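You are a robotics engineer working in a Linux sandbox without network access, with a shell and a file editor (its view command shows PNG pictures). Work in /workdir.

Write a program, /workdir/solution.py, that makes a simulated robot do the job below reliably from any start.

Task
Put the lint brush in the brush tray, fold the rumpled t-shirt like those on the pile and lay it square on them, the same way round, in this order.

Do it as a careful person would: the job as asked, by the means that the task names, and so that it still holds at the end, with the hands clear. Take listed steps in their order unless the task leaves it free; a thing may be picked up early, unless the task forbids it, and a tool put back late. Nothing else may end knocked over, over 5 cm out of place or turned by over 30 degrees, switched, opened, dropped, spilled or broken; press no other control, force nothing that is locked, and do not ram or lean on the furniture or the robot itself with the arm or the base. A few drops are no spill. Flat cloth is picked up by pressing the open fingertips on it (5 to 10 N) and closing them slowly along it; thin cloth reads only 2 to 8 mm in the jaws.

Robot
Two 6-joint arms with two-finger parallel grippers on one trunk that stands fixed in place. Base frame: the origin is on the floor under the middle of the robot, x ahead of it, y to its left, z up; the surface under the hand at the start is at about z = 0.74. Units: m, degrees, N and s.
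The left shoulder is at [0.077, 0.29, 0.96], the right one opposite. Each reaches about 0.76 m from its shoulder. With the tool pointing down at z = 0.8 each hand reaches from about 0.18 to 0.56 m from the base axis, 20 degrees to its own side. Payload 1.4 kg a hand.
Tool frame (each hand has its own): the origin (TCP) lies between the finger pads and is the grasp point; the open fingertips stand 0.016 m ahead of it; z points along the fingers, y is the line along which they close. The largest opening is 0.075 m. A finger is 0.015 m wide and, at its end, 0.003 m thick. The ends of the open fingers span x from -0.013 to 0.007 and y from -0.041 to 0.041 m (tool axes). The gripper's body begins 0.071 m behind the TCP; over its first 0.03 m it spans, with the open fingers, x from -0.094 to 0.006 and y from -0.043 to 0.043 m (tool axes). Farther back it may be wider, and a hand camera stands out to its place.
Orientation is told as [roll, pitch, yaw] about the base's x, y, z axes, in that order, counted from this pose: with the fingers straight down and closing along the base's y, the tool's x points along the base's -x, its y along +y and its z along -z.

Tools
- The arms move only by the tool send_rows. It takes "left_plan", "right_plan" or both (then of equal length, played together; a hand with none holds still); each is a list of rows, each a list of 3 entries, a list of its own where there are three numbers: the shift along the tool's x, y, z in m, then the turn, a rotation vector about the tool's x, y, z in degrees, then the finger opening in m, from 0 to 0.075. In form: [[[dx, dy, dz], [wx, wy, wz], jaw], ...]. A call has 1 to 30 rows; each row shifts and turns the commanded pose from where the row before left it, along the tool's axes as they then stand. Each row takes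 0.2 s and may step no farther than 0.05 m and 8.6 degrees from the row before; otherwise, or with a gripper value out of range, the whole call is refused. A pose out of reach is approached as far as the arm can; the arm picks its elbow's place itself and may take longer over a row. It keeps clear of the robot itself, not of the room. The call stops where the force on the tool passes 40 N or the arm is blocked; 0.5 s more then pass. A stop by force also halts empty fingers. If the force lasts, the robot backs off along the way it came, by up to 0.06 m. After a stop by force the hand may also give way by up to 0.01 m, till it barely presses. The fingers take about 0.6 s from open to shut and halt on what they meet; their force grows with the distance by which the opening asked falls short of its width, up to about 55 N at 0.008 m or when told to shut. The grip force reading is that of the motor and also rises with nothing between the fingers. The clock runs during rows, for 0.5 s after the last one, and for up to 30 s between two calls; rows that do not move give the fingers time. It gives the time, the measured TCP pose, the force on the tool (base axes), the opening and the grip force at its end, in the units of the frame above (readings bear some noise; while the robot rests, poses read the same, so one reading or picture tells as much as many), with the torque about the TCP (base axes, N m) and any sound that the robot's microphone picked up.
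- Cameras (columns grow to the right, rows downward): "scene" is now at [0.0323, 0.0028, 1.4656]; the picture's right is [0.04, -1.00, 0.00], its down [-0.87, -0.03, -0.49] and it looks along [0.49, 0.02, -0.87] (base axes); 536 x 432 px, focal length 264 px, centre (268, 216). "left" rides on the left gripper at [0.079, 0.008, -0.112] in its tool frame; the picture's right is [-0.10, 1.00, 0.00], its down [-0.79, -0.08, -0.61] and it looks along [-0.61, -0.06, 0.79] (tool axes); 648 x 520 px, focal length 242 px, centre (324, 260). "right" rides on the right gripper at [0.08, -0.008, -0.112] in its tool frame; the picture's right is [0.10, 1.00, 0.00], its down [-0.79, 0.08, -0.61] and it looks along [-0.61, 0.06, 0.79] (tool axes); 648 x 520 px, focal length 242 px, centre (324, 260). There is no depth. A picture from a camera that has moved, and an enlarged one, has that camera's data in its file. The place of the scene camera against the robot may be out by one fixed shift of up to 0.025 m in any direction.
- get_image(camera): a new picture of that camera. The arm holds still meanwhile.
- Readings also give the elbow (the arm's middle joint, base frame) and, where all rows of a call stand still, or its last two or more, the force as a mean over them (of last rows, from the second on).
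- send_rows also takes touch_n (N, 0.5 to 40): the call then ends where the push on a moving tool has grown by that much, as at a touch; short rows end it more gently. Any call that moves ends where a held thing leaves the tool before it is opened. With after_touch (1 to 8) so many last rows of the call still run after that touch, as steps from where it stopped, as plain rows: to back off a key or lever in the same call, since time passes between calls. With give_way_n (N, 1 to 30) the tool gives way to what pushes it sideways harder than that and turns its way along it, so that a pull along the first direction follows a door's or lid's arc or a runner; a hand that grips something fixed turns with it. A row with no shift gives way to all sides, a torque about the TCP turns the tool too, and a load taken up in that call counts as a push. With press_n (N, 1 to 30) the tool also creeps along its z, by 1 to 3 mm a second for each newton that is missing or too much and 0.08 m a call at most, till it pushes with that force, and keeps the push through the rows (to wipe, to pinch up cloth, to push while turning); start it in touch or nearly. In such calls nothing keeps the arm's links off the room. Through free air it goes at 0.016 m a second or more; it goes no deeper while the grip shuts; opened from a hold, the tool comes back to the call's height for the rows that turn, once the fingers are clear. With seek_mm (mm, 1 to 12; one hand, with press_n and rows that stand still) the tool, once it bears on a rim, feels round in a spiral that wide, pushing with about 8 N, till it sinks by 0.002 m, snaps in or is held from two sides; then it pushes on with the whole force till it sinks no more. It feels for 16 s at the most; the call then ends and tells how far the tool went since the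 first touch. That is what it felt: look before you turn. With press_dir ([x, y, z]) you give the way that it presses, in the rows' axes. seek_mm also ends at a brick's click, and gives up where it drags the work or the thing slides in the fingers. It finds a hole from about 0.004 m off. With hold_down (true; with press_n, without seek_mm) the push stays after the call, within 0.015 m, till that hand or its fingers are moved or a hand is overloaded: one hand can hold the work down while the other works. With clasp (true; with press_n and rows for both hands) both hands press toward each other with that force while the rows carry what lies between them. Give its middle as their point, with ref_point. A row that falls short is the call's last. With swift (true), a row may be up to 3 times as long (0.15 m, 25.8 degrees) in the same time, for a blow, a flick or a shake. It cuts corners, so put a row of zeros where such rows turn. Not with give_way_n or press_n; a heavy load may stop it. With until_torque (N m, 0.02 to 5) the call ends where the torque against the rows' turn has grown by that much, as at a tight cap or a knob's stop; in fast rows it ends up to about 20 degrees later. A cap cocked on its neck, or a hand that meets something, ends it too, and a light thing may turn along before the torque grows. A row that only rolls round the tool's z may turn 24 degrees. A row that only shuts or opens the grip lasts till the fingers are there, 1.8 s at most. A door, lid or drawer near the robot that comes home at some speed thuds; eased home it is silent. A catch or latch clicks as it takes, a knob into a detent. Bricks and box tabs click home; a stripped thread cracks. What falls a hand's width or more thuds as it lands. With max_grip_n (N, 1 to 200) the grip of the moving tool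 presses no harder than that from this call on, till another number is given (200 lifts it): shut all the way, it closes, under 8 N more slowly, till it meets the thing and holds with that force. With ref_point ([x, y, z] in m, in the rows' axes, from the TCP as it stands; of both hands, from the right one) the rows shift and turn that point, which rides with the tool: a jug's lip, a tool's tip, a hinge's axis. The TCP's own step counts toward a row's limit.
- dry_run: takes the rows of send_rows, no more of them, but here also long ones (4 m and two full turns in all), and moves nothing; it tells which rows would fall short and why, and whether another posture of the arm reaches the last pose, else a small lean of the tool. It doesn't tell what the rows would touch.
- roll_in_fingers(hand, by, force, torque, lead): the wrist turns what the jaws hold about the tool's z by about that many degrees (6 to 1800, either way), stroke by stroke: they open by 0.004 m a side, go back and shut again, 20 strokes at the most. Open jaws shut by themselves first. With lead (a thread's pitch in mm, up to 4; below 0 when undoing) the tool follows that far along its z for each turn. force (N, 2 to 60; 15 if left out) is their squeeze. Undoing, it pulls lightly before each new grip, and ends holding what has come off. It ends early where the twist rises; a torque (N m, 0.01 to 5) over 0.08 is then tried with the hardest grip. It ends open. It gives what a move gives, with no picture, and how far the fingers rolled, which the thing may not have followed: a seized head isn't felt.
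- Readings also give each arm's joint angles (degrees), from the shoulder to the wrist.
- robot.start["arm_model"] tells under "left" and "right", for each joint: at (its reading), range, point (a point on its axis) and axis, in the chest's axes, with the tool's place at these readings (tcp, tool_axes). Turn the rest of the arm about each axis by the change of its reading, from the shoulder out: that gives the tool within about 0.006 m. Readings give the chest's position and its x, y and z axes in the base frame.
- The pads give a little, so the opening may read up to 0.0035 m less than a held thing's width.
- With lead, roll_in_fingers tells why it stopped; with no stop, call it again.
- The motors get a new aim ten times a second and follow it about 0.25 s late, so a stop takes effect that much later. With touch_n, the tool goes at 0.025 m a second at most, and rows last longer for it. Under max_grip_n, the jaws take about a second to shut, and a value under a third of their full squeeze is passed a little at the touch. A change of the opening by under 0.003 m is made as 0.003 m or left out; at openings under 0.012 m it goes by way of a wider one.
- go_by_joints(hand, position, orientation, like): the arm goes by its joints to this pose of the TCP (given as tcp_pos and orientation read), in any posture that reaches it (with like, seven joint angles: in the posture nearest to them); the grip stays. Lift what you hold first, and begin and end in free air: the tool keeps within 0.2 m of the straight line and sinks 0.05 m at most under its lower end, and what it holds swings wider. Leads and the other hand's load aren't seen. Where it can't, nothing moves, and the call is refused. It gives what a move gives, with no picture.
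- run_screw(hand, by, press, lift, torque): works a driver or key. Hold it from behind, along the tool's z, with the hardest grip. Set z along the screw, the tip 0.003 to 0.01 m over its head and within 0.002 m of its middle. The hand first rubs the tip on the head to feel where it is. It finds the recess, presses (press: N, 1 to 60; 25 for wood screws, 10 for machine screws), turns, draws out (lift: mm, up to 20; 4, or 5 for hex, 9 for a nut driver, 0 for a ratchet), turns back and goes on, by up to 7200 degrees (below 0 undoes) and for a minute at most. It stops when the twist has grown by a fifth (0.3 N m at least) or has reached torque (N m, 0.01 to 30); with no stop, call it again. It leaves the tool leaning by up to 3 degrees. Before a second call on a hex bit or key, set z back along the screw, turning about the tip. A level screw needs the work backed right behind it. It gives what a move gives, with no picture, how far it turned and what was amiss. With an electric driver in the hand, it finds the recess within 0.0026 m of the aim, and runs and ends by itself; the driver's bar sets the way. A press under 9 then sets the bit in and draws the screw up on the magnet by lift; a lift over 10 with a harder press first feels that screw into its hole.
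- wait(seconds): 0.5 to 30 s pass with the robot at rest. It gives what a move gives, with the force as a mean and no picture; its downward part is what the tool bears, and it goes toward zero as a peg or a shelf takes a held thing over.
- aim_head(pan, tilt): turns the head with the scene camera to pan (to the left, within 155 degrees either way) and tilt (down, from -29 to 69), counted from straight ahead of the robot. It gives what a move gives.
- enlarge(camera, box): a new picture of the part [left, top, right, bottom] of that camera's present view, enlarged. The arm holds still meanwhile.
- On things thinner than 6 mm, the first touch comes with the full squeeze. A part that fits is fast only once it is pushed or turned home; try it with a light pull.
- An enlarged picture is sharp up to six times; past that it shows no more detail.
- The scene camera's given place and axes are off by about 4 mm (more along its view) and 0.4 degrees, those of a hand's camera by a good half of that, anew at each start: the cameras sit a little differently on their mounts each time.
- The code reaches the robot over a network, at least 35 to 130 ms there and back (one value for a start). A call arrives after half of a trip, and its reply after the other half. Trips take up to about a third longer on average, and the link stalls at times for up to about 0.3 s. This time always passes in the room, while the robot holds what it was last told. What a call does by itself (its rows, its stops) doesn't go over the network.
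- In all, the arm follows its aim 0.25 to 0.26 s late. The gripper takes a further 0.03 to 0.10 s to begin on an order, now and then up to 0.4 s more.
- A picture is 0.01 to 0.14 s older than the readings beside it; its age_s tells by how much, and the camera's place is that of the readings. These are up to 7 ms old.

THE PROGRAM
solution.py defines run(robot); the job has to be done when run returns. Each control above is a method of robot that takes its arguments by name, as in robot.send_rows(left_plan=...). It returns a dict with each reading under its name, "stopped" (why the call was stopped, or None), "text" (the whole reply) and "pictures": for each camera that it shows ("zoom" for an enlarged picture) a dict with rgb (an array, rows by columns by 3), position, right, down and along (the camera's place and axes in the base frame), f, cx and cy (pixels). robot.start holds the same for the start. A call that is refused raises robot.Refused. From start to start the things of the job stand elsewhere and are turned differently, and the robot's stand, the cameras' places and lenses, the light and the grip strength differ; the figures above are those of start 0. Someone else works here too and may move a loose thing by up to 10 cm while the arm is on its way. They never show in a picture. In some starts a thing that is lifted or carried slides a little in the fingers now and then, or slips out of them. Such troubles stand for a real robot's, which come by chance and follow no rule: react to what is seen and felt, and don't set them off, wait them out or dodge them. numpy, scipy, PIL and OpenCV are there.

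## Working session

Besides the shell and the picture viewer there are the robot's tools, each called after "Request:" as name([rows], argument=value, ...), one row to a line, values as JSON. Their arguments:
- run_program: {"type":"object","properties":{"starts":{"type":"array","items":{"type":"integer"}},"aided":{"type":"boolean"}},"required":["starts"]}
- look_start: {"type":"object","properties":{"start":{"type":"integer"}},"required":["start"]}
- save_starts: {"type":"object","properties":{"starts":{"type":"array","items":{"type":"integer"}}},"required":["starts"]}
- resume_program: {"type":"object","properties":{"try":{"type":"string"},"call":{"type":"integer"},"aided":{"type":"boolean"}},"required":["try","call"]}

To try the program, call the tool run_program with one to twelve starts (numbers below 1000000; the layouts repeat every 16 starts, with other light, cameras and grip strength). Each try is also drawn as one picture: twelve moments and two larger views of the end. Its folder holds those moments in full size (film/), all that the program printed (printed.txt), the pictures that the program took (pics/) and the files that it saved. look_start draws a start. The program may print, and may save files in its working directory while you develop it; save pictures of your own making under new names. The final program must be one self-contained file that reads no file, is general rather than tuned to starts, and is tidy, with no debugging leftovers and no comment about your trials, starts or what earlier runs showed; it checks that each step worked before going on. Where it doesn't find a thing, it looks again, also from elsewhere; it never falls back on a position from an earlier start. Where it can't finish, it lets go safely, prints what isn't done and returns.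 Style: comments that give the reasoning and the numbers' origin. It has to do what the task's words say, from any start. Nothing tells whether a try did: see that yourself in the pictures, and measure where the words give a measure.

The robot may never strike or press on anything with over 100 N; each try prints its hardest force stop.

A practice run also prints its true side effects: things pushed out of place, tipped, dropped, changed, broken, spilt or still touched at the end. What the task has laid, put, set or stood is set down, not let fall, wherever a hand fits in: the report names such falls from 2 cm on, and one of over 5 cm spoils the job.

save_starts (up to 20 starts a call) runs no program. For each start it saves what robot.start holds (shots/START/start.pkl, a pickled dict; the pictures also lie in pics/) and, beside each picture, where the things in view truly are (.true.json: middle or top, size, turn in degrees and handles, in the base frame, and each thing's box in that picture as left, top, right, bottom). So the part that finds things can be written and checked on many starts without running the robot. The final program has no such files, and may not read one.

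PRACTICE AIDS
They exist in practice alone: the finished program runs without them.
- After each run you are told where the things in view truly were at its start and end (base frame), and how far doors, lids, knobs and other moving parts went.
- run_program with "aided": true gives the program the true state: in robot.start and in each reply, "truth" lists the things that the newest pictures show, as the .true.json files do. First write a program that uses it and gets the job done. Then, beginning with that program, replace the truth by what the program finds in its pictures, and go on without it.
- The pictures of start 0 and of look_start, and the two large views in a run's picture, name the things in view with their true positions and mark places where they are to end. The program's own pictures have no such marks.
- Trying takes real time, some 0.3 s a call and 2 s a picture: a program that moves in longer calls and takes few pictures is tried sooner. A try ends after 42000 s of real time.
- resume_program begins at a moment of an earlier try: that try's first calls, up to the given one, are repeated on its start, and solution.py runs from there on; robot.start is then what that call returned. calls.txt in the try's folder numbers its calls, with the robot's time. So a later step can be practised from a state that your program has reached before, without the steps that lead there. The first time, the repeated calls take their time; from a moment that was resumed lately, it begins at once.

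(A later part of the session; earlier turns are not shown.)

```bash
cd /workdir; wc -l dev/*.py; cat dev/core.py
```

```text
    79 dev/base.py
   155 dev/brush.py
    11 dev/c.py
    27 dev/clear.py
   160 dev/cloth.py
   259 dev/core.py
    34 dev/dbg.py
    34 dev/fake.py
    19 dev/fin.py
    46 dev/kin.py
    11 dev/lays.py
     5 dev/m.py
    17 dev/mont.py
   248 dev/motion.py
    81 dev/planD.py
   180 dev/planP.py
   107 dev/planQ.py
    38 dev/planU.py
   145 dev/shape.py
    38 dev/sights.py
    33 dev/sim.py
    14 dev/sp.py
    18 dev/st.py
    16 dev/stage.py
    18 dev/t1.py
    23 dev/top.py
    10 dev/v.py
     9 dev/z.py
     6 dev/zs.py
  1841 total
import cv2
import numpy as np
from scipy.spatial.transform import Rotation

HANDS = ("left", "right")
TABLE = 0.74
TIP = 0.016
DOWN = np.diag([-1.0, 1.0, -1.0])
UP = np.array([0.0, 0.0, 1.0])


class Trouble(Exception):
    pass


def unit(v):
    v = np.asarray(v, float)
    return v / np.linalg.norm(v)


def heading(deg):
    return np.array([np.cos(np.radians(deg)), np.sin(np.radians(deg))])


def bearing(v):
    return float(np.degrees(np.arctan2(v[1], v[0])))


def wrap(deg, period=360.0):
    return (deg + period / 2) % period - period / 2


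def at(xy, z):
    return np.array([xy[0], xy[1], z], float)


def spin(rotvec):
    return cv2.Rodrigues(np.asarray(rotvec, float))[0]


def tilt(lean, toward):
    """The turn that swings downward fingers by so many degrees toward a bearing."""
    dx, dy = heading(toward)
    return spin(np.radians(lean) * np.array([dy, -dx, 0.0]))


def attitude(yaw, lean=0.0, toward=0.0):
    """Fingers down, turned by yaw, then leaned so that they point toward a bearing."""
    return tilt(lean, toward) @ spin(np.radians(yaw) * UP) @ DOWN


class Reach:
    """Closed-form joint angles of one arm, with its sizes taken from the robot's arm model."""

    def __init__(self, model, chest):
        point = np.array(model["point"]) + chest
        axes = np.array(model["tool_axes"]).T
        self.base = point[0, :2]
        self.shoulder = np.array([np.linalg.norm(point[1, :2] - self.base), point[1, 2]])
        self.upper = np.linalg.norm(point[3] - point[1])
        self.fore = np.linalg.norm(point[4] - point[3])
        wrist = point[6] + axes[:, 2] * ((point[5] - point[6]) @ axes[:, 2])
        self.neck = np.linalg.norm(wrist - point[4])
        self.tool = axes.T @ (np.array(model["tcp"]) + chest - wrist)
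        self.limit = np.array(model["range"])[4:]
        self.bend0 = model["at"][4] - wrap(self._slope(point[4] - point[3]) - self._slope(wrist - point[4], point[4] - point[3]))

    @staticmethod
    def _slope(v, outward=None):
        outward = unit((v if outward is None else outward)[:2])
        return bearing([v[:2] @ outward, v[2]])

    def solve(self, p, R):
        """Stretch left in the arm (m) and the three wrist angles."""
        wrist = p - R @ self.tool
        out = at(unit(wrist[:2] - self.base), 0)
        side = np.cross(UP, out)
        z = R[:, 2]
        u = unit([z @ out, z[2]])
        v = np.array([np.linalg.norm(wrist[:2] - self.base), wrist[2]]) - self.neck * u - self.shoulder
        d = np.linalg.norm(v)
        cos = (d * d + self.fore ** 2 - self.upper ** 2) / (2 * d * self.fore)
        fore = bearing(v) - np.degrees(np.arccos(np.clip(cos, -1, 1)))
        bend = wrap(fore - bearing(u) + self.bend0)
        swing = 90 + np.degrees(np.arcsin(np.clip(z @ side, -1, 1)))
        axis5 = -u[1] * out + u[0] * UP
        roll = np.degrees(np.arctan2(axis5 @ R[:, 1], -axis5 @ R[:, 0]))
        return self.upper + self.fore - d, np.array([bend, swing, roll]), d

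    def slack(self, tip, R):
        """Stretch left in the arm with the fingertips at this pose; below zero it is out of reach."""
        slack, q, d = self.solve(tip - TIP * R[:, 2], R)
        inside = d > 0.13 and np.all(q > self.limit[:, 0] + 4) and np.all(q < self.limit[:, 1] - 4)
        return slack if inside else -1.0

    def toward(self, p):
        return bearing(p[:2] - self.base)

    def leaned(self, tip, R, lean):
        return self.unwound(tip, tilt(lean, self.toward(tip)) @ R)

    def unwound(self, tip, R):
        """The attitude, rolled back as far as the wrist's last joint needs it."""
        for _ in range(3):
            roll = self.solve(tip - TIP * R[:, 2], R)[1][2]
            excess = roll - np.clip(roll, self.limit[2, 0] + 7, self.limit[2, 1] - 7)
            if not excess:
                break
            R = R @ spin(-np.radians(excess) * UP)
        return R

    def lean(self, tip, R):
        """Least outward lean that reaches the pose with stretch to spare, else the best one."""
        spare = np.clip(0.012 + 0.3 * (tip[2] - 0.82), 0.012, 0.045)
        best = -1.0, 0
        for lean in range(0, 121, 3):
            slack = self.slack(tip, self.leaned(tip, R, lean))
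            if slack >= spare:
                return lean
            if slack > best[0] + 0.001:
                best = slack, lean
        return best[1]


# The hand as balls (x, y, z from the fingertips, radius): its camera, the gripper's body and the two ends of its rail.
HAND = np.array([[0.088, 0, -0.137, 0.026], [-0.018, 0, -0.066, 0.056], [-0.077, 0.03, -0.078, 0.033], [-0.077, -0.03, -0.078, 0.033]])
PLATFORM = np.array([0.152, 0.87])


def room(tip, R):
    """How far the hand stays from the platform that the arms stand on."""
    gap = np.maximum((tip + HAND[:, :3] @ R.T)[:, ::2] - PLATFORM, 0)
    return np.min(np.linalg.norm(gap, axis=1) - HAND[:, 3])


def project(pic, points):
    d = np.asarray(points, float) - pic["position"]
    depth = d @ pic["along"]
    return np.stack([pic["cx"] + pic["f"] * (d @ pic["right"]) / depth,
                     pic["cy"] + pic["f"] * (d @ pic["down"]) / depth], -1)


class Plan:
    """The scene picture redrawn as seen from straight above, for things at height z."""
    CELL = 0.002

    def __init__(self, pic, z, area):
        self.pic, self.z, self.area = pic, z, area
        x0, x1, y0, y1 = area
        self.origin = np.array([x1, y1])
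        rows, cols = np.mgrid[:round((x1 - x0) / self.CELL), :round((y1 - y0) / self.CELL)]
        self.xy = self.origin - self.CELL * np.stack([rows, cols], -1)
        uv = project(pic, np.dstack([self.xy, np.full(rows.shape, z)])).astype(np.float32) - 0.5
        h, w = pic["rgb"].shape[:2]
        self.seen = (uv[..., 0] >= 0) & (uv[..., 0] <= w - 1) & (uv[..., 1] >= 0) & (uv[..., 1] <= h - 1)
        self.rgb = cv2.remap(np.ascontiguousarray(pic["rgb"]), uv[..., 0], uv[..., 1], cv2.INTER_LINEAR)
        rgb = cv2.GaussianBlur(self.rgb.astype(np.float32), (0, 0), 0.8) + 4
        grey = rgb.mean(-1)
        table = np.median(rgb[self.seen & (grey >= np.percentile(grey[self.seen], 70))], axis=0)
        r, g, b = np.moveaxis(np.log(rgb / table), -1, 0)
        self.light = np.exp((r + g + b) / 3)
        self.blueness = b - r
        self.redness = r - (g + b) / 2
        self.blue = self.seen & (b - r > 0.28) & (b - g > 0.03)
        self.red = self.seen & (self.redness > 0.55)

    def cell(self, xy):
        return (self.origin - np.asarray(xy)[..., :2]) / self.CELL

    def lift(self, xy, z):
        """Where a point drawn at xy really is if it lies at height z."""
        eye = np.asarray(self.pic["position"])
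        return eye[:2] + (np.asarray(xy) - eye[:2]) * (eye[2] - z) / (eye[2] - self.z)


def disc(radius):
    n = 2 * round(radius / Plan.CELL) + 1
    return cv2.getStructuringElement(cv2.MORPH_ELLIPSE, (n, n))


def opened(mask, radius):
    return cv2.morphologyEx(mask.astype(np.uint8), cv2.MORPH_OPEN, disc(radius)) > 0


def closed(mask, radius):
    return cv2.morphologyEx(mask.astype(np.uint8), cv2.MORPH_CLOSE, disc(radius)) > 0


def grown(mask, radius):
    return cv2.dilate(mask.astype(np.uint8), disc(radius)) > 0


def blobs(mask, least):
    n, labels, stats, _ = cv2.connectedComponentsWithStats(mask.astype(np.uint8))
    order = np.argsort(-stats[1:, cv2.CC_STAT_AREA]) + 1
    return [labels == i for i in order if stats[i, cv2.CC_STAT_AREA] * Plan.CELL ** 2 >= least]


def filled(mask):
    contours, _ = cv2.findContours(mask.astype(np.uint8), cv2.RETR_EXTERNAL, cv2.CHAIN_APPROX_NONE)
    return cv2.drawContours(np.zeros(mask.shape, np.uint8), contours, -1, 1, -1) > 0


def box_of(points):
    """Middle, bearing of the long side, length and width of the tightest rectangle."""
    middle, (a, b), angle = cv2.minAreaRect((points * 1000).astype(np.float32))
    if a < b:
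        a, b, angle = b, a, angle + 90
    return np.array(middle) / 1000, wrap(angle, 180), a / 1000, b / 1000


BRUSH_TOP = 0.025
PAD_LENGTH = 0.091
PAD_TO_MIDDLE = 0.044


def find_pad(plan):
    """Middle, bearing and length of the brush's red pad, as drawn in the plan."""
    for pad in blobs(opened(plan.red, 0.004), 0.0008):
        centre, yaw, length, width = box_of(plan.xy[pad])
        if 0.06 < length < 0.16 and width < 0.085:
            return centre, yaw, length
    return None


def find_brush(plan):
    """Middle of the brush and the bearing from its handle to its head."""
    dark = plan.seen & (plan.light < 0.3) & ~plan.blue & ~plan.red
    pad = find_pad(plan)
    if pad:
        centre, yaw = plan.lift(pad[0], TABLE + BRUSH_TOP), pad[1]
        rel = plan.lift(plan.xy[dark], TABLE + BRUSH_TOP / 2) - centre
        along, beside = rel @ heading(yaw), np.abs(rel @ heading(yaw + 90))
        handle = along[(np.abs(along) > 0.06) & (np.abs(along) < 0.14) & (beside < 0.018)]
        if len(handle) > 60:
            yaw = wrap(yaw + 180) if np.median(handle) > 0 else yaw
            return centre - PAD_TO_MIDDLE * heading(yaw), yaw
    # Pad down or on its side the brush is a dark bar, wider at the head.
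    for blob in blobs(opened(closed(dark | plan.red, 0.004), 0.005), 0.003):
        points = plan.lift(plan.xy[blob], TABLE + BRUSH_TOP / 2)
        middle, yaw, length, width = box_of(points)
        if 0.16 < length < 0.23 and 0.025 < width < 0.075:
            return middle, yaw if (points.mean(0) - middle) @ heading(yaw) > 0 else wrap(yaw + 180)
    return None


TRAY_RIM = 0.024


def find_tray(plan):
    """Middle, bearing, length and width of the shallow grey tray."""
    around = cv2.GaussianBlur(cv2.dilate(cv2.medianBlur(plan.light, 5), np.ones((71, 71), np.uint8)), (0, 0), 10)
    dull = plan.seen & (plan.light < 0.72 * around) & ~grown(plan.blue, 0.004)
    for blob in blobs(opened(filled(closed(dull, 0.004)), 0.012), 0.015):
        middle, yaw, length, width = box_of(plan.lift(plan.xy[blob], TABLE + TRAY_RIM / 2))
        full = blob.sum() * Plan.CELL ** 2 / (length * width)
        if 0.2 < length < 0.34 and 0.08 < width < 0.18 and full > 0.8 and abs(np.median(plan.redness[blob])) < 0.4:
            return middle, yaw, length, width
    return None
```

```bash
cd /workdir; cat dev/motion.py
```

```text
from core import *

OPEN = 0.075
WORK = (0.18, 0.94, -0.66, 0.49)
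LEFTMOST = 0.457


class Grip:
    """A pinch astride an edge: one finger lands on the table, the other on the cloth."""

    def __init__(self, edge, inward, yaw, deep=0.012, opening=0.052, dip=0, lean=0, sweep=0.0, least=0.001):
        self.edge, self.inward, self.xy, self.sweep = edge, inward, edge + deep * inward, sweep * inward
        self.yaw, self.opening, self.dip, self.lean, self.least = yaw, opening, dip, lean, least

    def deepen(self):
        self.xy, self.sweep, self.opening = self.xy + 0.007 * self.inward, self.sweep + 0.007 * self.inward, min(self.opening + 0.012, OPEN)

    def rest(self, spot):
        """The way that the hand still has to go inward while it closes."""
        return self.inward * max((self.xy + self.shift - spot) @ self.inward, 0.001) if np.any(self.sweep) else self.sweep

    def spot(self, shift, R):
        """Where the hand goes and how wide it opens: next to the wall or the platform it stays back and opens wider."""
        xy = self.xy + shift - self.sweep
        if xy[1] + self.opening / 2 > LEFTMOST:
            return np.array([xy[0], LEFTMOST - self.opening / 2]), self.opening
        while room(at(xy, TABLE - 0.015), R) < 0.014:
            xy = xy + [0.001, 0]
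        return xy, min(self.opening + 2 * max((xy - self.xy - shift + self.sweep) @ self.inward, 0), OPEN)


class Body:
    """The robot, moved by fingertip poses in the base frame."""

    def __init__(self, robot):
        self.robot = robot
        self.now = robot.start
        self.reach = {h: Reach(robot.start["arm_model"][h], robot.start["chest position"]) for h in HANDS}
        self.aim = {h: self.pose(h) for h in HANDS}
        self.jaw = {h: min(OPEN, self.width(h)) for h in HANDS}
        self.shifts = [np.zeros(2)]
        self.touch = {}

    def pose(self, hand):
        R = Rotation.from_euler("xyz", self.now[hand + "_orientation"], degrees=True).as_matrix() @ DOWN
        return np.array(self.now[hand + "_tcp_pos"]) + TIP * R[:, 2], R

    def offset(self):
        """What the hands' cameras have found so far of the scene camera's error."""
        return np.median(self.shifts, axis=0)

    def width(self, hand):
        return self.now[hand + "_width"]

    def play(self, tracks, **options):
        count = len(next(iter(tracks.values())))
        for first in range(0, count, 30):
            plans = {}
            for hand, track in tracks.items():
                p, R = self.aim[hand]
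                rows = []
                for p2, R2, jaw in track[first:first + 30]:
                    shift = R.T @ (p2 - p - TIP * (R2[:, 2] - R[:, 2]))
                    turn = Rotation.from_matrix(R.T @ R2).as_rotvec(degrees=True)
                    rows.append([shift.tolist(), turn.tolist(), float(np.clip(jaw, 0, OPEN))])
                    p, R = p2, R2
                plans[hand + "_plan"] = rows
            self.now = self.robot.send_rows(**plans, **options)
            short = any("out of reach" in key for key in self.now)
            for hand, track in tracks.items():
                p, R, self.jaw[hand] = track[first:first + 30][-1]
                self.aim[hand] = self.pose(hand) if self.now["stopped"] or short else (p, R)
            if self.now["stopped"] or short:
                return False
        return True

    def tracks(self, ways, step):
        """Rows through each hand's waypoints (position, attitude, jaw; None keeps the value)."""
        last = {h: (*self.aim[h], self.jaw[h]) for h in ways}
        tracks = {h: [] for h in ways}
        for k in range(len(next(iter(ways.values())))):
            goal = {h: [old if new is None else new for new, old in zip(ways[h][k], last[h])] for h in ways}
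            spins = {h: Rotation.from_matrix(last[h][1].T @ goal[h][1]).as_rotvec() for h in ways}
            size = step[k] if isinstance(step, list) else step
            n = max(max(np.linalg.norm(goal[h][0] - last[h][0]) / size, np.degrees(np.linalg.norm(spins[h])) / 8.4) for h in ways)
            n = max(1, int(np.ceil(n - 1e-6)))
            for h in ways:
                p, R, jaw = last[h]
                tracks[h] += [(p + (goal[h][0] - p) * s, R @ spin(spins[h] * s), jaw + (goal[h][2] - jaw) * s)
                              for s in np.arange(1, n + 1) / n]
                last[h] = tracks[h][-1]
        return tracks

    def go(self, ways, step=0.045, rest=0, **options):
        """Move through waypoints, leaning the fingers outward wherever the reach asks for it."""
        tracks = self.tracks({h: way if isinstance(way, list) else [way] for h, way in ways.items()}, step)
        for h, track in tracks.items():
            reach = self.reach[h]
            leans = np.array([reach.lean(p, R) for p, R, _ in track])
            rows = np.arange(len(track))
            leans = (leans - 5 * np.abs(rows[:, None] - rows)).max(1)
            tracks[h] = [(p, reach.leaned(p, R, lean), jaw) for (p, R, jaw), lean in zip(track, leans)]
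        return self.play({h: track + track[-1:] * rest for h, track in self.tracks(tracks, 0.047).items()}, **options)

    def must(self, ways, **how):
        if not self.go(ways, **how):
            raise Trouble(self.now["stopped"] or "a pose was out of reach")

    def settle(self, goals, within=0.003, tries=3):
        """The soft joints stop short of the aim; shift the aim by what is missing."""
        for _ in range(tries):
            miss = {h: goal - self.pose(h)[0] for h, goal in goals.items()}
            miss = {h: m for h, m in miss.items() if np.abs(m).max() >= within}
            if not miss or not self.play({h: [(self.aim[h][0] + np.clip(0.8 * m, -0.015, 0.015), self.aim[h][1], self.jaw[h])] for h, m in miss.items()}):
                break

    def jaws(self, hands, openings, **options):
        return self.play({h: [(*self.aim[h], jaw) for jaw in openings] for h in hands}, **options)

    def park(self, hands=HANDS):
        homes = {"left": (np.array([0.2, 0.33, 1.005]), attitude(0, 15), OPEN),
                 "right": (np.array([0.18, -0.48, 0.985]), attitude(-50, 10, -50), OPEN)}
        self.go({h: [(homes[h][0] + [0.1, 0, -0.02], *homes[h][1:]), homes[h]] for h in hands})

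    def give_up_hold(self):
        """Lower whatever is still held, let go and draw both hands back."""
        holding = [h for h in HANDS if self.jaw[h] < 0.005 and self.width(h) > 0.001]
        if holding:
            self.go({h: (at(np.maximum(self.aim[h][0][:2], [0.27, -1]), TABLE + 0.012), None, None) for h in holding}, step=0.02)
        self.jaws(HANDS, [0.045])
        low = [h for h in HANDS if self.aim[h][0][2] < 0.9]
        if low:
            self.go({h: (at(np.maximum(self.aim[h][0][:2], [0.27, -1]), 0.91), None, None) for h in low})
        for h in sorted(HANDS, key=lambda h: abs(self.aim[h][0][1] - self.reach[h].base[1])):
            self.park([h])

    def face_table(self):
        self.now = self.robot.aim_head(pan=-3, tilt=57)
        self.view = self.robot.get_image(camera="scene")["pictures"]["scene"]

    def look(self, area=WORK):
        """Plan of the table from an enlarged scene picture that just covers it."""
        corners = [(x, y, TABLE) for x in area[:2] for y in area[2:]]
        uv = project(self.view, corners)
        h, w = self.view["rgb"].shape[:2]
        box = np.r_[np.clip(uv.min(0) - 4, 0, [w, h]), np.clip(uv.max(0) + 4, 0, [w, h])]
        pic = self.robot.enlarge(camera="scene", box=[int(v) for v in box])["pictures"]["zoom"]
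        return Plan(dict(pic, position=pic["position"] + np.array([0.004, 0.001, -0.013])), TABLE + 0.005, area)

    def glance(self, hand, xy, z=TABLE + 0.005, size=0.12):
        pic = self.robot.get_image(camera=hand)["pictures"][hand]
        return Plan(pic, z, (xy[0] - size, xy[0] + size, xy[1] - size, xy[1] + size))

    def level(self, hand, xy, grip, surface=TABLE):
        """An attitude that reaches the spot and leans only about the closing line, but for the outer finger's dip."""
        reach = self.reach[hand]
        outward = 1 if abs(wrap(grip.yaw - reach.toward(xy))) < 90 else -1
        options = [reach.unwound(at(xy, surface), tilt(grip.dip, bearing(grip.inward)) @ attitude(grip.yaw, outward * lean, grip.yaw)) for lean in sorted(range(grip.lean or -30, 43, 2), key=abs)]
        score = [min(reach.slack(at(xy, surface + 0.05), R) - 0.014, reach.slack(at(xy, surface), R) - 0.008,
                     room(at(xy, surface - 0.015), R) - 0.012, 0) for R in options]
        return options[int(np.argmax(score))]

    def hover(self, grips, z=TABLE + 0.045):
        """Bring the hands over their spots, well clear of the platform that the arms stand on."""
        ways = {}
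        for h, (xy, R, opening) in grips.items():
            p = self.aim[h][0]
            ways[h] = [(np.array([max(p[0], 0.3, xy[0] - 0.05), p[1], min(p[2], 0.95)]), None, opening),
                       (np.array([max(xy[0] - 0.01, 0.25), xy[1] + 0.13 * (self.reach[h].base[1] - xy[1]), z + 0.05]), R, None), (at(xy, z), R, None)]
        self.must(ways)

    def pinch(self, spots, surface=TABLE, force=6, openings={}, sweeps={}):
        """Press the hovering, open fingertips on the cloth and close them."""
        above = {}
        for h, xy in spots.items():
            R = self.aim[h][1]
            above[h] = at(xy - 0.025 * R[:2, 2], surface + 0.022 + abs(R[2, 1]) * self.jaw[h] / 2)
        self.play(self.tracks({h: [(above[h] + self.aim[h][0] - self.pose(h)[0], None, openings.get(h))] for h in spots}, 0.03))
        self.settle(above, tries=2)
        self.play(self.tracks({h: [(self.aim[h][0] - 0.024 * UP, None, None)] for h in spots}, 0.013))
        miss = {}
        for h, xy in spots.items():
            miss[h] = 1.4 * self.astray(h, xy, 0.014)
            if room(self.aim[h][0] + miss[h] - 0.02 * UP, self.aim[h][1]) < 0.012 and miss[h][0] < 0:
                del miss[h]
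        goals = {h: spots[h] + sweep for h, sweep in sweeps.items() if np.any(sweep)}
        self.press_shut(list(spots), force, miss=miss, goals=goals)

    def astray(self, hand, xy, most):
        """What the fingertips lack to a spot, along the line on which they close."""
        p, R = self.pose(hand)
        line = unit(at(R[:2, 1], 0))
        return line * np.clip((at(xy, 0) - p) @ line, -most, most)

    def press_shut(self, hands, force, lift=0.07, miss={}, goals={}):
        """Press the open fingertips down, close them slowly and lift."""
        down = unit(sum(-self.aim[h][1][2] for h in hands))
        press = dict(press_n=force, press_dir=down.tolist(), max_grip_n=35)

        def close(rows, shifts, **how):
            """Each row: the part of the sideways shift made, and the part of the way to a gap of 14 mm (above 1: shut)."""
            tracks = {}
            for h in hands:
                (p, R), wide = self.aim[h], self.jaw[h] - 0.014
                # The lower finger of a dipped hand would rise off the table as it closes: the hand sinks by as much.
                tracks[h] = [(p + shift * shifts.get(h, 0) - (0.0002 * (i + 1) + shut * wide / 2 * abs(R[2, 1])) * UP, R, 0 if shut > 1 else self.jaw[h] - shut * wide)
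                             for i, (shift, shut) in enumerate(rows)]
            if self.play(tracks, **how):
                return True
            self.jaw.update({h: min(self.width(h), OPEN) for h in hands})
            return False

        still, shut = [(0, 0)] * 4, [(1, 1.1)] * 3
        if goals:
            # The finger on the table sticks and would draw the hand off the cloth: close by thirds and steer against it.
            first = {h: self.pose(h)[0][:2] for h in goals}
            lead = {h: miss.get(h, 0) + 0.01 * at(unit(goals[h] - first[h]), 0) + self.astray(h, goals[h], 0.03) / 3 for h in goals}
            close(still + [(0.5, 0), (1, 0.12), (1, 0.33)], {**miss, **lead}, **press)
            for part, rest in ((0.67, 0.5), (1, 1)):
                close([(0.7, 0.1 * rest), (1, 0.5 * rest), (1, rest)], {h: 1.5 * self.astray(h, first[h] + part * (goals[h] - first[h]), 0.014) for h in goals})
            done = close(shut, {})
        else:
            done = close(still + [(0.55, 0.375), (1, 0.69), (1, 1)] + shut, miss, **press)
        # Cloth that gives between the fingers can end the call early, as if it had been lost: press again and finish.
        for _ in range(2):
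            done = done or close(still[1:] + [(0, 1)] + shut, {}, **press)
        self.touch.update({h: self.pose(h)[0] for h in hands})
        self.play(self.tracks({h: [(self.aim[h][0] + lift * UP, None, 0)] for h in hands}, 0.035))
        low = [h for h in hands if self.pose(h)[0][2] < self.touch[h][2] + 0.012]
        if low:
            self.play({h: [(self.aim[h][0] + 0.03 * UP, self.aim[h][1], 0)] for h in low})
        for h in hands:
            p, R = self.aim[h]
            crept = R @ down
            self.aim[h] = p + crept * (self.pose(h)[0][2] + 0.003 - p[2]) / crept[2], R

    def release(self, sweeps, opening=0.025):
        """Open, brush the edge that stood in the jaws flat by the given sweep, and draw back."""
        ways = {}
        for h, sweep in sweeps.items():
            p, R = self.aim[h]
            away = unit(UP - R[:, 2])
            swept = p + at(sweep, 0.002)
            if min(room(swept + s * away, R) for s in (0.04, 0.09)) < 0.015:
                away = UP
            ways[h] = [(p + 0.0005 * UP, R, opening), (p + 0.001 * UP, R, opening), (swept, R, opening),
                       (swept + 0.04 * away, R, opening), (swept + 0.09 * away, R, opening)]
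        self.go(ways, step=[0.02, 0.02, 0.012, 0.02, 0.045])
```

```bash
cd /workdir; cat dev/brush.py dev/shape.py
```

```text
from motion import *

GRIP_BACK = 0.036
HANDLE = 0.011
RELAY, RELAY_YAW = np.array([0.325, 0.21]), -5.0


def brush_attitude(body, hand, spot, yaw):
    """Fingers across the handle. The right hand takes it leaned, as it has to be at the far tray, so the brush lands nearly flat."""
    reach = body.reach[hand]
    turns = sorted((yaw, yaw + 180), key=lambda turn: abs(wrap(turn)))
    options = [attitude(turns[0], lean, turns[0] + 90) for lean in (22, 26, 30) if hand == "right"]
    options += [attitude(turn, lean, reach.toward(spot)) for turn in turns for lean in range(0, 57, 2)]
    for R in options:
        if min(reach.slack(spot, R), reach.slack(spot + 0.04 * UP, R)) > 0.012:
            return R
    raise Trouble("the brush is out of reach")


def grip_brush(body, hand, middle, yaw, on_cloth):
    """Grip the handle just behind the head. Returns the gripped point of its axis, the brush's bearing and the tool's attitude."""
    spot = at(middle - GRIP_BACK * heading(yaw), TABLE)
    R = brush_attitude(body, hand, spot, yaw)
    high = 0.06 if spot[1] > 0.19 else 0.1
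    body.must({hand: [(spot + [0.02, 0, 0.17], R, OPEN), (spot + high * UP, R, OPEN)]})
    near = body.glance(hand, middle, TABLE + BRUSH_TOP, 0.16)
    pad = find_pad(near)
    body.robot.log('pad', hand, middle.round(3), round(yaw), pad)
    if pad:
        # A pad that looks too long lies higher than the table: on the shirt or on the pile.
        eye = near.pic["position"][2]
        top = eye - (eye - near.z) * PAD_LENGTH / pad[2]
        top = np.clip(top, near.z, near.z + 0.045) if on_cloth else near.z
        yaw += wrap(pad[1] - yaw, 180)
        seen = near.lift(pad[0], top) - PAD_TO_MIDDLE * heading(yaw)
        if np.linalg.norm(seen - middle) > 0.045 + top - near.z:
            raise Trouble("the brush has been moved")
        spot = at(seen - GRIP_BACK * heading(yaw), top - BRUSH_TOP)
        R = brush_attitude(body, hand, spot, yaw)
    tip = spot + HANDLE * UP + 0.008 * R[:, 2] + 0.014 * abs(R[2, 1]) * UP
    # Along the fingers' own line the handle stays between them, whatever its true height.
    above = tip - 0.04 * R[:, 2]
    body.must({hand: (above, R, 0.058)}, step=0.03)
    body.settle({hand: above}, tries=1)
    body.play(body.tracks({hand: [(body.aim[hand][0] + 0.034 * R[:, 2], None, None)]}, 0.012))
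    body.press_shut([hand], 2, 0.04)
    if not 0.015 < body.width(hand) < 0.04:
        raise Trouble("the fingers missed the brush's handle")
    return spot + HANDLE * UP, yaw, R, tip


def carry_brush(body, hand, way, step):
    body.must({hand: way}, step=step)
    if body.width(hand) < 0.012:
        raise Trouble("the brush slipped out of the fingers")


def let_go_brush(body, hand):
    p, R = body.aim[hand]
    body.jaws([hand], [0.042])
    body.go({hand: [(p - 0.045 * R[:, 2] + 0.02 * UP, R, None), (p - 0.1 * R[:, 2] + 0.06 * UP, R, None)]}, step=[0.02, 0.045])


def pass_brush_on(body, middle, yaw, on_cloth):
    """The left hand lays the brush where the right hand, which alone reaches the tray, can take it."""
    hold, yaw, R, tip = grip_brush(body, "left", middle, yaw, on_cloth)
    turn = wrap(RELAY_YAW - yaw, 180)
    R2 = attitude(RELAY_YAW)
    goal = at(RELAY - GRIP_BACK * heading(yaw + turn), TABLE + 0.004)
    carry_brush(body, "left", [(at(goal, tip[2] + 0.025), R2, None), (goal, R2, None)], [0.03, 0.012])
    let_go_brush(body, "left")
    body.park(["left"])


def tray_pose(body, tray, hold, yaw, R, tip):
    """Tool pose that lays the held brush along the tray's middle, rolled as little as the reach allows."""
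    centre, tray_yaw = tray[:2]
    along = heading(tray_yaw)
    centre = centre - along * np.clip(0.1 * along @ (centre - body.reach["right"].base), -0.012, 0.012)
    for roll in sorted(range(-20, 51, 2), key=abs):
        for head in (tray_yaw, tray_yaw + 180):
            out = head + 90 if heading(head + 90) @ (centre - body.reach["right"].base) > 0 else head - 90
            out += 0.4 * wrap(body.reach["right"].toward(centre) - out)
            turn = tilt(roll, out) @ spin(np.radians(head - yaw) * UP)
            # A rolled head touches the tray's floor with its edge, 0.024 m from the axis.
            goal = at(centre - GRIP_BACK * heading(head), TABLE + 0.006 + HANDLE + 0.02 * abs(np.sin(np.radians(roll)))) + turn @ (tip - hold)
            R2 = turn @ R
            if min(body.reach["right"].slack(goal + rise * UP, R2) for rise in (0, 0.035)) > 0.012:
                return goal, R2
    raise Trouble("the tray is out of reach")


def tray_offset(body, tray):
    """How far the right hand's camera sees the tray to the side of where the scene camera put it."""
    centre, yaw = tray[:2]
    near = body.glance("right", centre, TABLE + TRAY_RIM * 0.7, 0.2)
    side = heading(wrap(yaw + 90, 180))
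    # Only the picture above the fingertips is free of the gripper.
    free = near.seen & (project(near.pic, np.dstack([near.xy, np.full(near.seen.shape, near.z)]))[..., 1] < project(near.pic, body.pose("right")[0])[1] - 10)
    along, across = (near.xy - centre) @ heading(yaw), (near.xy - centre) @ side
    band = free & (np.abs(along) < 0.1) & (np.abs(across) < 0.095) & ~near.blue
    dull = opened(band & (near.light < 0.7 * np.percentile(near.light[band], 90)), 0.004)
    if dull.sum() < 500:
        return np.zeros(2)
    # The held brush hides the far rim; the near one is 0.056 m from the middle.
    shift = np.percentile(across[dull], 1) + 0.056
    body.robot.log('tray', round(shift, 3), dull.sum())
    return side * shift if abs(shift) < 0.03 else np.zeros(2)


def put_in_tray(body, middle, yaw, on_cloth):
    body.must({"right": (np.array([0.32, -0.1, 0.935]), attitude(20), None)})
    hold, yaw, R, tip = grip_brush(body, "right", middle, yaw, on_cloth)
    tray = find_tray(body.look())
    if tray is None:
        raise Trouble("the tray is not to be seen")
    goal, R2 = tray_pose(body, tray, hold, yaw, R, tip)
    # Low over the rumpled shirt (0.05 m high), so that a brush that slips doesn't fall far.
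    half = R @ spin(Rotation.from_matrix(R.T @ R2).as_rotvec() / 2)
    carry_brush(body, "right", [(at(tip, 0.83), R, None), (np.array([0.47, -0.06, 0.85]), half, None),
                                (at(goal - [0.04, 0, 0], 0.84), R2, None), (goal + 0.04 * UP, R2, None)], [0.025, 0.04, 0.04, 0.025])
    goal = goal + at(tray_offset(body, tray), 0)
    body.play(body.tracks({"right": [(goal + 0.025 * UP + body.aim["right"][0] - body.pose("right")[0], R2, None)]}, 0.015))
    body.settle({"right": goal + 0.025 * UP}, tries=1)
    body.play(body.tracks({"right": [(body.aim["right"][0] - 0.027 * UP, None, None)]}, 0.009))
    let_go_brush(body, "right")
    body.park(["right"])


def in_tray(brush, tray):
    """Both ends of the brush (0.185 x 0.048 m) lie within the tray's floor (0.25 x 0.1 m)."""
    ends = brush[0] + np.outer([-0.085, 0.085], heading(brush[1])) - tray[0]
    return np.all(np.abs(ends @ heading(tray[1])) < 0.125) and np.all(np.abs(ends @ heading(tray[1] + 90)) < [0.04, 0.025])


def stow_brush(body):
    for attempt in range(8):
        plan = body.look()
        brush, tray = find_brush(plan), find_tray(plan)
        body.robot.log('brush', brush, tray)
        try:
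            if not brush or not tray:
                raise Trouble("the brush or its tray is not to be seen")
            if in_tray(brush, tray):
                return
            grip = at(brush[0] - GRIP_BACK * heading(brush[1]), TABLE)
            on_cloth = plan.blue[np.linalg.norm(plan.xy - grip[:2], axis=-1) < 0.04].mean() > 0.35
            if grip[1] > 0.19 and (np.linalg.norm(brush[0] - RELAY) > 0.035 or abs(wrap(brush[1] - RELAY_YAW, 180)) > 20):
                pass_brush_on(body, *brush, on_cloth)
            else:
                put_in_tray(body, *brush, on_cloth)
        except Trouble as trouble:
            print("Brush:", trouble)
            body.give_up_hold()
    raise Trouble("the brush is not in its tray")
from brush import *

PILE_TOP = TABLE + 0.04
X, Y = np.array([1.0, 0.0]), np.array([0.0, 1.0])


def outline(plan, mask):
    contours, _ = cv2.findContours(mask.astype(np.uint8), cv2.RETR_EXTERNAL, cv2.CHAIN_APPROX_NONE)
    c = max(contours, key=len)[:, 0]
    return plan.xy[c[:, 1], c[:, 0]]


def find_pile(plan):
    parts = blobs(opened(filled(plan.blue), 0.008), 0.04)
    def fullness(blob):
        _, _, a, b = box_of(plan.xy[blob])
        return blob.sum() * Plan.CELL ** 2 / (a * b)
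    return max(parts, key=fullness)


def shirt_mask(plan, pile):
    return filled(blobs(opened(closed(plan.blue, 0.002) & ~grown(pile, 0.006), 0.004), 0.02)[0])


def find_collar(edge, toward):
    """The two collar points: ends of the hull's side that spans the neck hollow."""
    hull = np.sort(cv2.convexHull(np.round(edge * 1000).astype(np.int32), returnPoints=False)[:, 0])
    centre = edge.mean(0)
    best = None
    for i, j in zip(hull, np.roll(hull, -1)):
        a, b = edge[i], edge[j]
        span = np.linalg.norm(b - a)
        if not 0.12 < span < 0.21:
            continue
        out = unit([b[1] - a[1], a[0] - b[0]])
        out *= np.sign(out @ (a - centre))
        between = edge[i:j] if i < j else np.r_[edge[i:], edge[:j]]
        depth = ((a - between) @ out).max()
        if 0.008 < depth < 0.05 and out @ toward > 0.7 and (best is None or out @ toward > best[0]):
            best = out @ toward, a, b, out
    return best and best[1:]


def ends_of_line(plan, mask, point, direction):
    s = np.arange(-0.8, 0.8, 0.001)
    pts = point + s[:, None] * direction
    rc = np.round(plan.cell(pts)).astype(int)
    ok = (rc >= 0).all(1) & (rc < mask.shape).all(1)
    inside = pts[ok][mask[rc[ok, 0], rc[ok, 1]]]
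    return inside[0], inside[-1]


def fit_line(points):
    vx, vy, x, y = cv2.fitLine(points.astype(np.float32) * 1000, cv2.DIST_HUBER, 2, 0.01, 0.01)[:, 0]
    return np.array([x, y]) / 1000, np.array([vx, vy], float)


def walk(edge, start, end):
    """The outline from one of its points to another, the short way round."""
    n = len(edge)
    step = 1 if (end - start) % n < n / 2 else -1
    return edge[(start + step * np.arange((step * (end - start)) % n + 1)) % n]


def peaks(edge, reach=12):
    """How far each point of the outline stands out from the chord between its neighbours."""
    before, after = np.roll(edge, reach, 0), np.roll(edge, -reach, 0)
    chord = after - before
    normal = np.c_[chord[:, 1], -chord[:, 0]] / np.maximum(np.linalg.norm(chord, axis=1), 1e-6)[:, None]
    normal *= np.sign(np.sum(normal * (edge - edge.mean(0))))
    return np.sum((edge - before) * normal, 1)


def side_line(plan, mask, ys, end):
    point, axis = fit_line(np.array([ends_of_line(plan, mask, y * Y, X)[end] for y in ys]))
    return point, axis * np.sign(axis[1])


class FarSide:
    """The far side of a shirt that lies across the table with its hem at the left."""

    def __init__(self, plan, mask):
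        self.edge = edge = outline(plan, mask)
        self.corner = edge[np.argmax(edge @ [0.8, 1])]
        self.point, self.axis = side_line(plan, mask, self.corner[1] - np.linspace(0.04, 0.32, 25), 1)
        self.across = np.array([self.axis[1], -self.axis[0]])
        inward, up = (self.point - edge) @ self.across, (self.corner - edge) @ self.axis
        tip = int(np.argmax(0.5 * up - inward))
        sharp = peaks(edge)
        collar = int(np.argmax(np.where((inward > 0.11) & (inward < 0.23) & (up > 0.5), sharp + 0.1 * up - 0.02 * inward, -1)))
        self.top = walk(edge, collar, tip)
        self.tip, self.collar = edge[tip], edge[collar]
        self.sharp, self.inward, self.length = sharp[collar], inward[collar], up[collar]

    def shoulder(self, inward):
        """The point of the shoulder's edge that lies so far inside the side seam."""
        return self.top[np.argmin(np.abs((self.point - self.top) @ self.across - inward))]


def sight(plan, near, pile, guess):
    """The shift that carries the scene camera's plan onto a hand camera's plan of the same cloth."""
    rgb = cv2.GaussianBlur(near.rgb.astype(np.float32), (0, 0), 0.8) + 4
    colour, grey = np.log(rgb[..., 2] / rgb[..., 0]), rgb.mean(-1)
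    table = near.seen & (near.xy[..., 0] - guess[0] > 0.18)
    cloth = colour > np.mean(np.percentile(colour[table], [6, 94]))
    finger = ~cloth & (grey < 0.42 * np.percentile(grey[table & ~cloth], 90))
    middle = near.xy.mean((0, 1))
    weight = np.exp(-0.5 * np.sum((near.xy - middle) ** 2, -1) / 0.06 ** 2) * ~grown(opened(finger, 0.002) | ~table, 0.004)
    for z in (TABLE, PILE_TOP):
        weight *= ~pile.covers(near.lift(near.xy, z) - guess, 0.012)
    n = 20
    row, col = np.round(plan.cell(near.origin - guess)).astype(int)
    pad = 200
    known = np.pad(plan.blue, pad)[pad + row - n:pad + row + cloth.shape[0] + n, pad + col - n:pad + col + cloth.shape[1] + n]
    wrong = cv2.matchTemplate(known.astype(np.float32), (weight * (1 - 2 * cloth)).astype(np.float32), cv2.TM_CCORR) + np.sum(weight * cloth)
    shifts = near.origin - plan.origin + Plan.CELL * (np.moveaxis(np.mgrid[-n:n + 1, -n:n + 1], 0, -1) + [row, col])
    cost = wrong * Plan.CELL ** 2 + 0.4 * np.sum((shifts - guess) ** 2, -1)
    best = np.unravel_index(np.argmin(cost), cost.shape)
    return shifts[best], wrong[best] / weight.sum()


class Pile:
    def __init__(self, plan):
        self.mask = find_pile(plan)
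        self.edge = plan.lift(outline(plan, self.mask), PILE_TOP - 0.008)
        self.middle, self.yaw, self.length, self.width = box_of(self.edge)
        self.print = find_print(plan, self.mask, PILE_TOP)

    def covers(self, xy, margin=0.0):
        rel = xy - self.middle
        return (np.abs(rel @ heading(self.yaw)) < self.length / 2 + margin) & (np.abs(rel @ heading(self.yaw + 90)) < self.width / 2 + margin)


def find_print(plan, region, z):
    """Middle and bearing of the white lettering on a shirt's chest, if it shows within the region."""
    inner = ~grown(~region, 0.016)
    around = cv2.medianBlur(np.clip(100 * plan.blueness + 100, 0, 255).astype(np.uint8), 31) / 100 - 1
    light = cv2.medianBlur(np.clip(200 * plan.light, 0, 255).astype(np.uint8), 31) / 200
    white = inner & (plan.blueness < 0.72 * around) & (plan.light > 1.2 * light)
    for word in blobs(grown(white, 0.014), 0.0015)[:1]:
        points = plan.lift(plan.xy[word & white], z)
        middle, yaw, length, width = box_of(points)
        if length > 0.025:
            return middle, bearing(np.linalg.svd(points - points.mean(0), full_matrices=False)[2][0]), length
    return None
```

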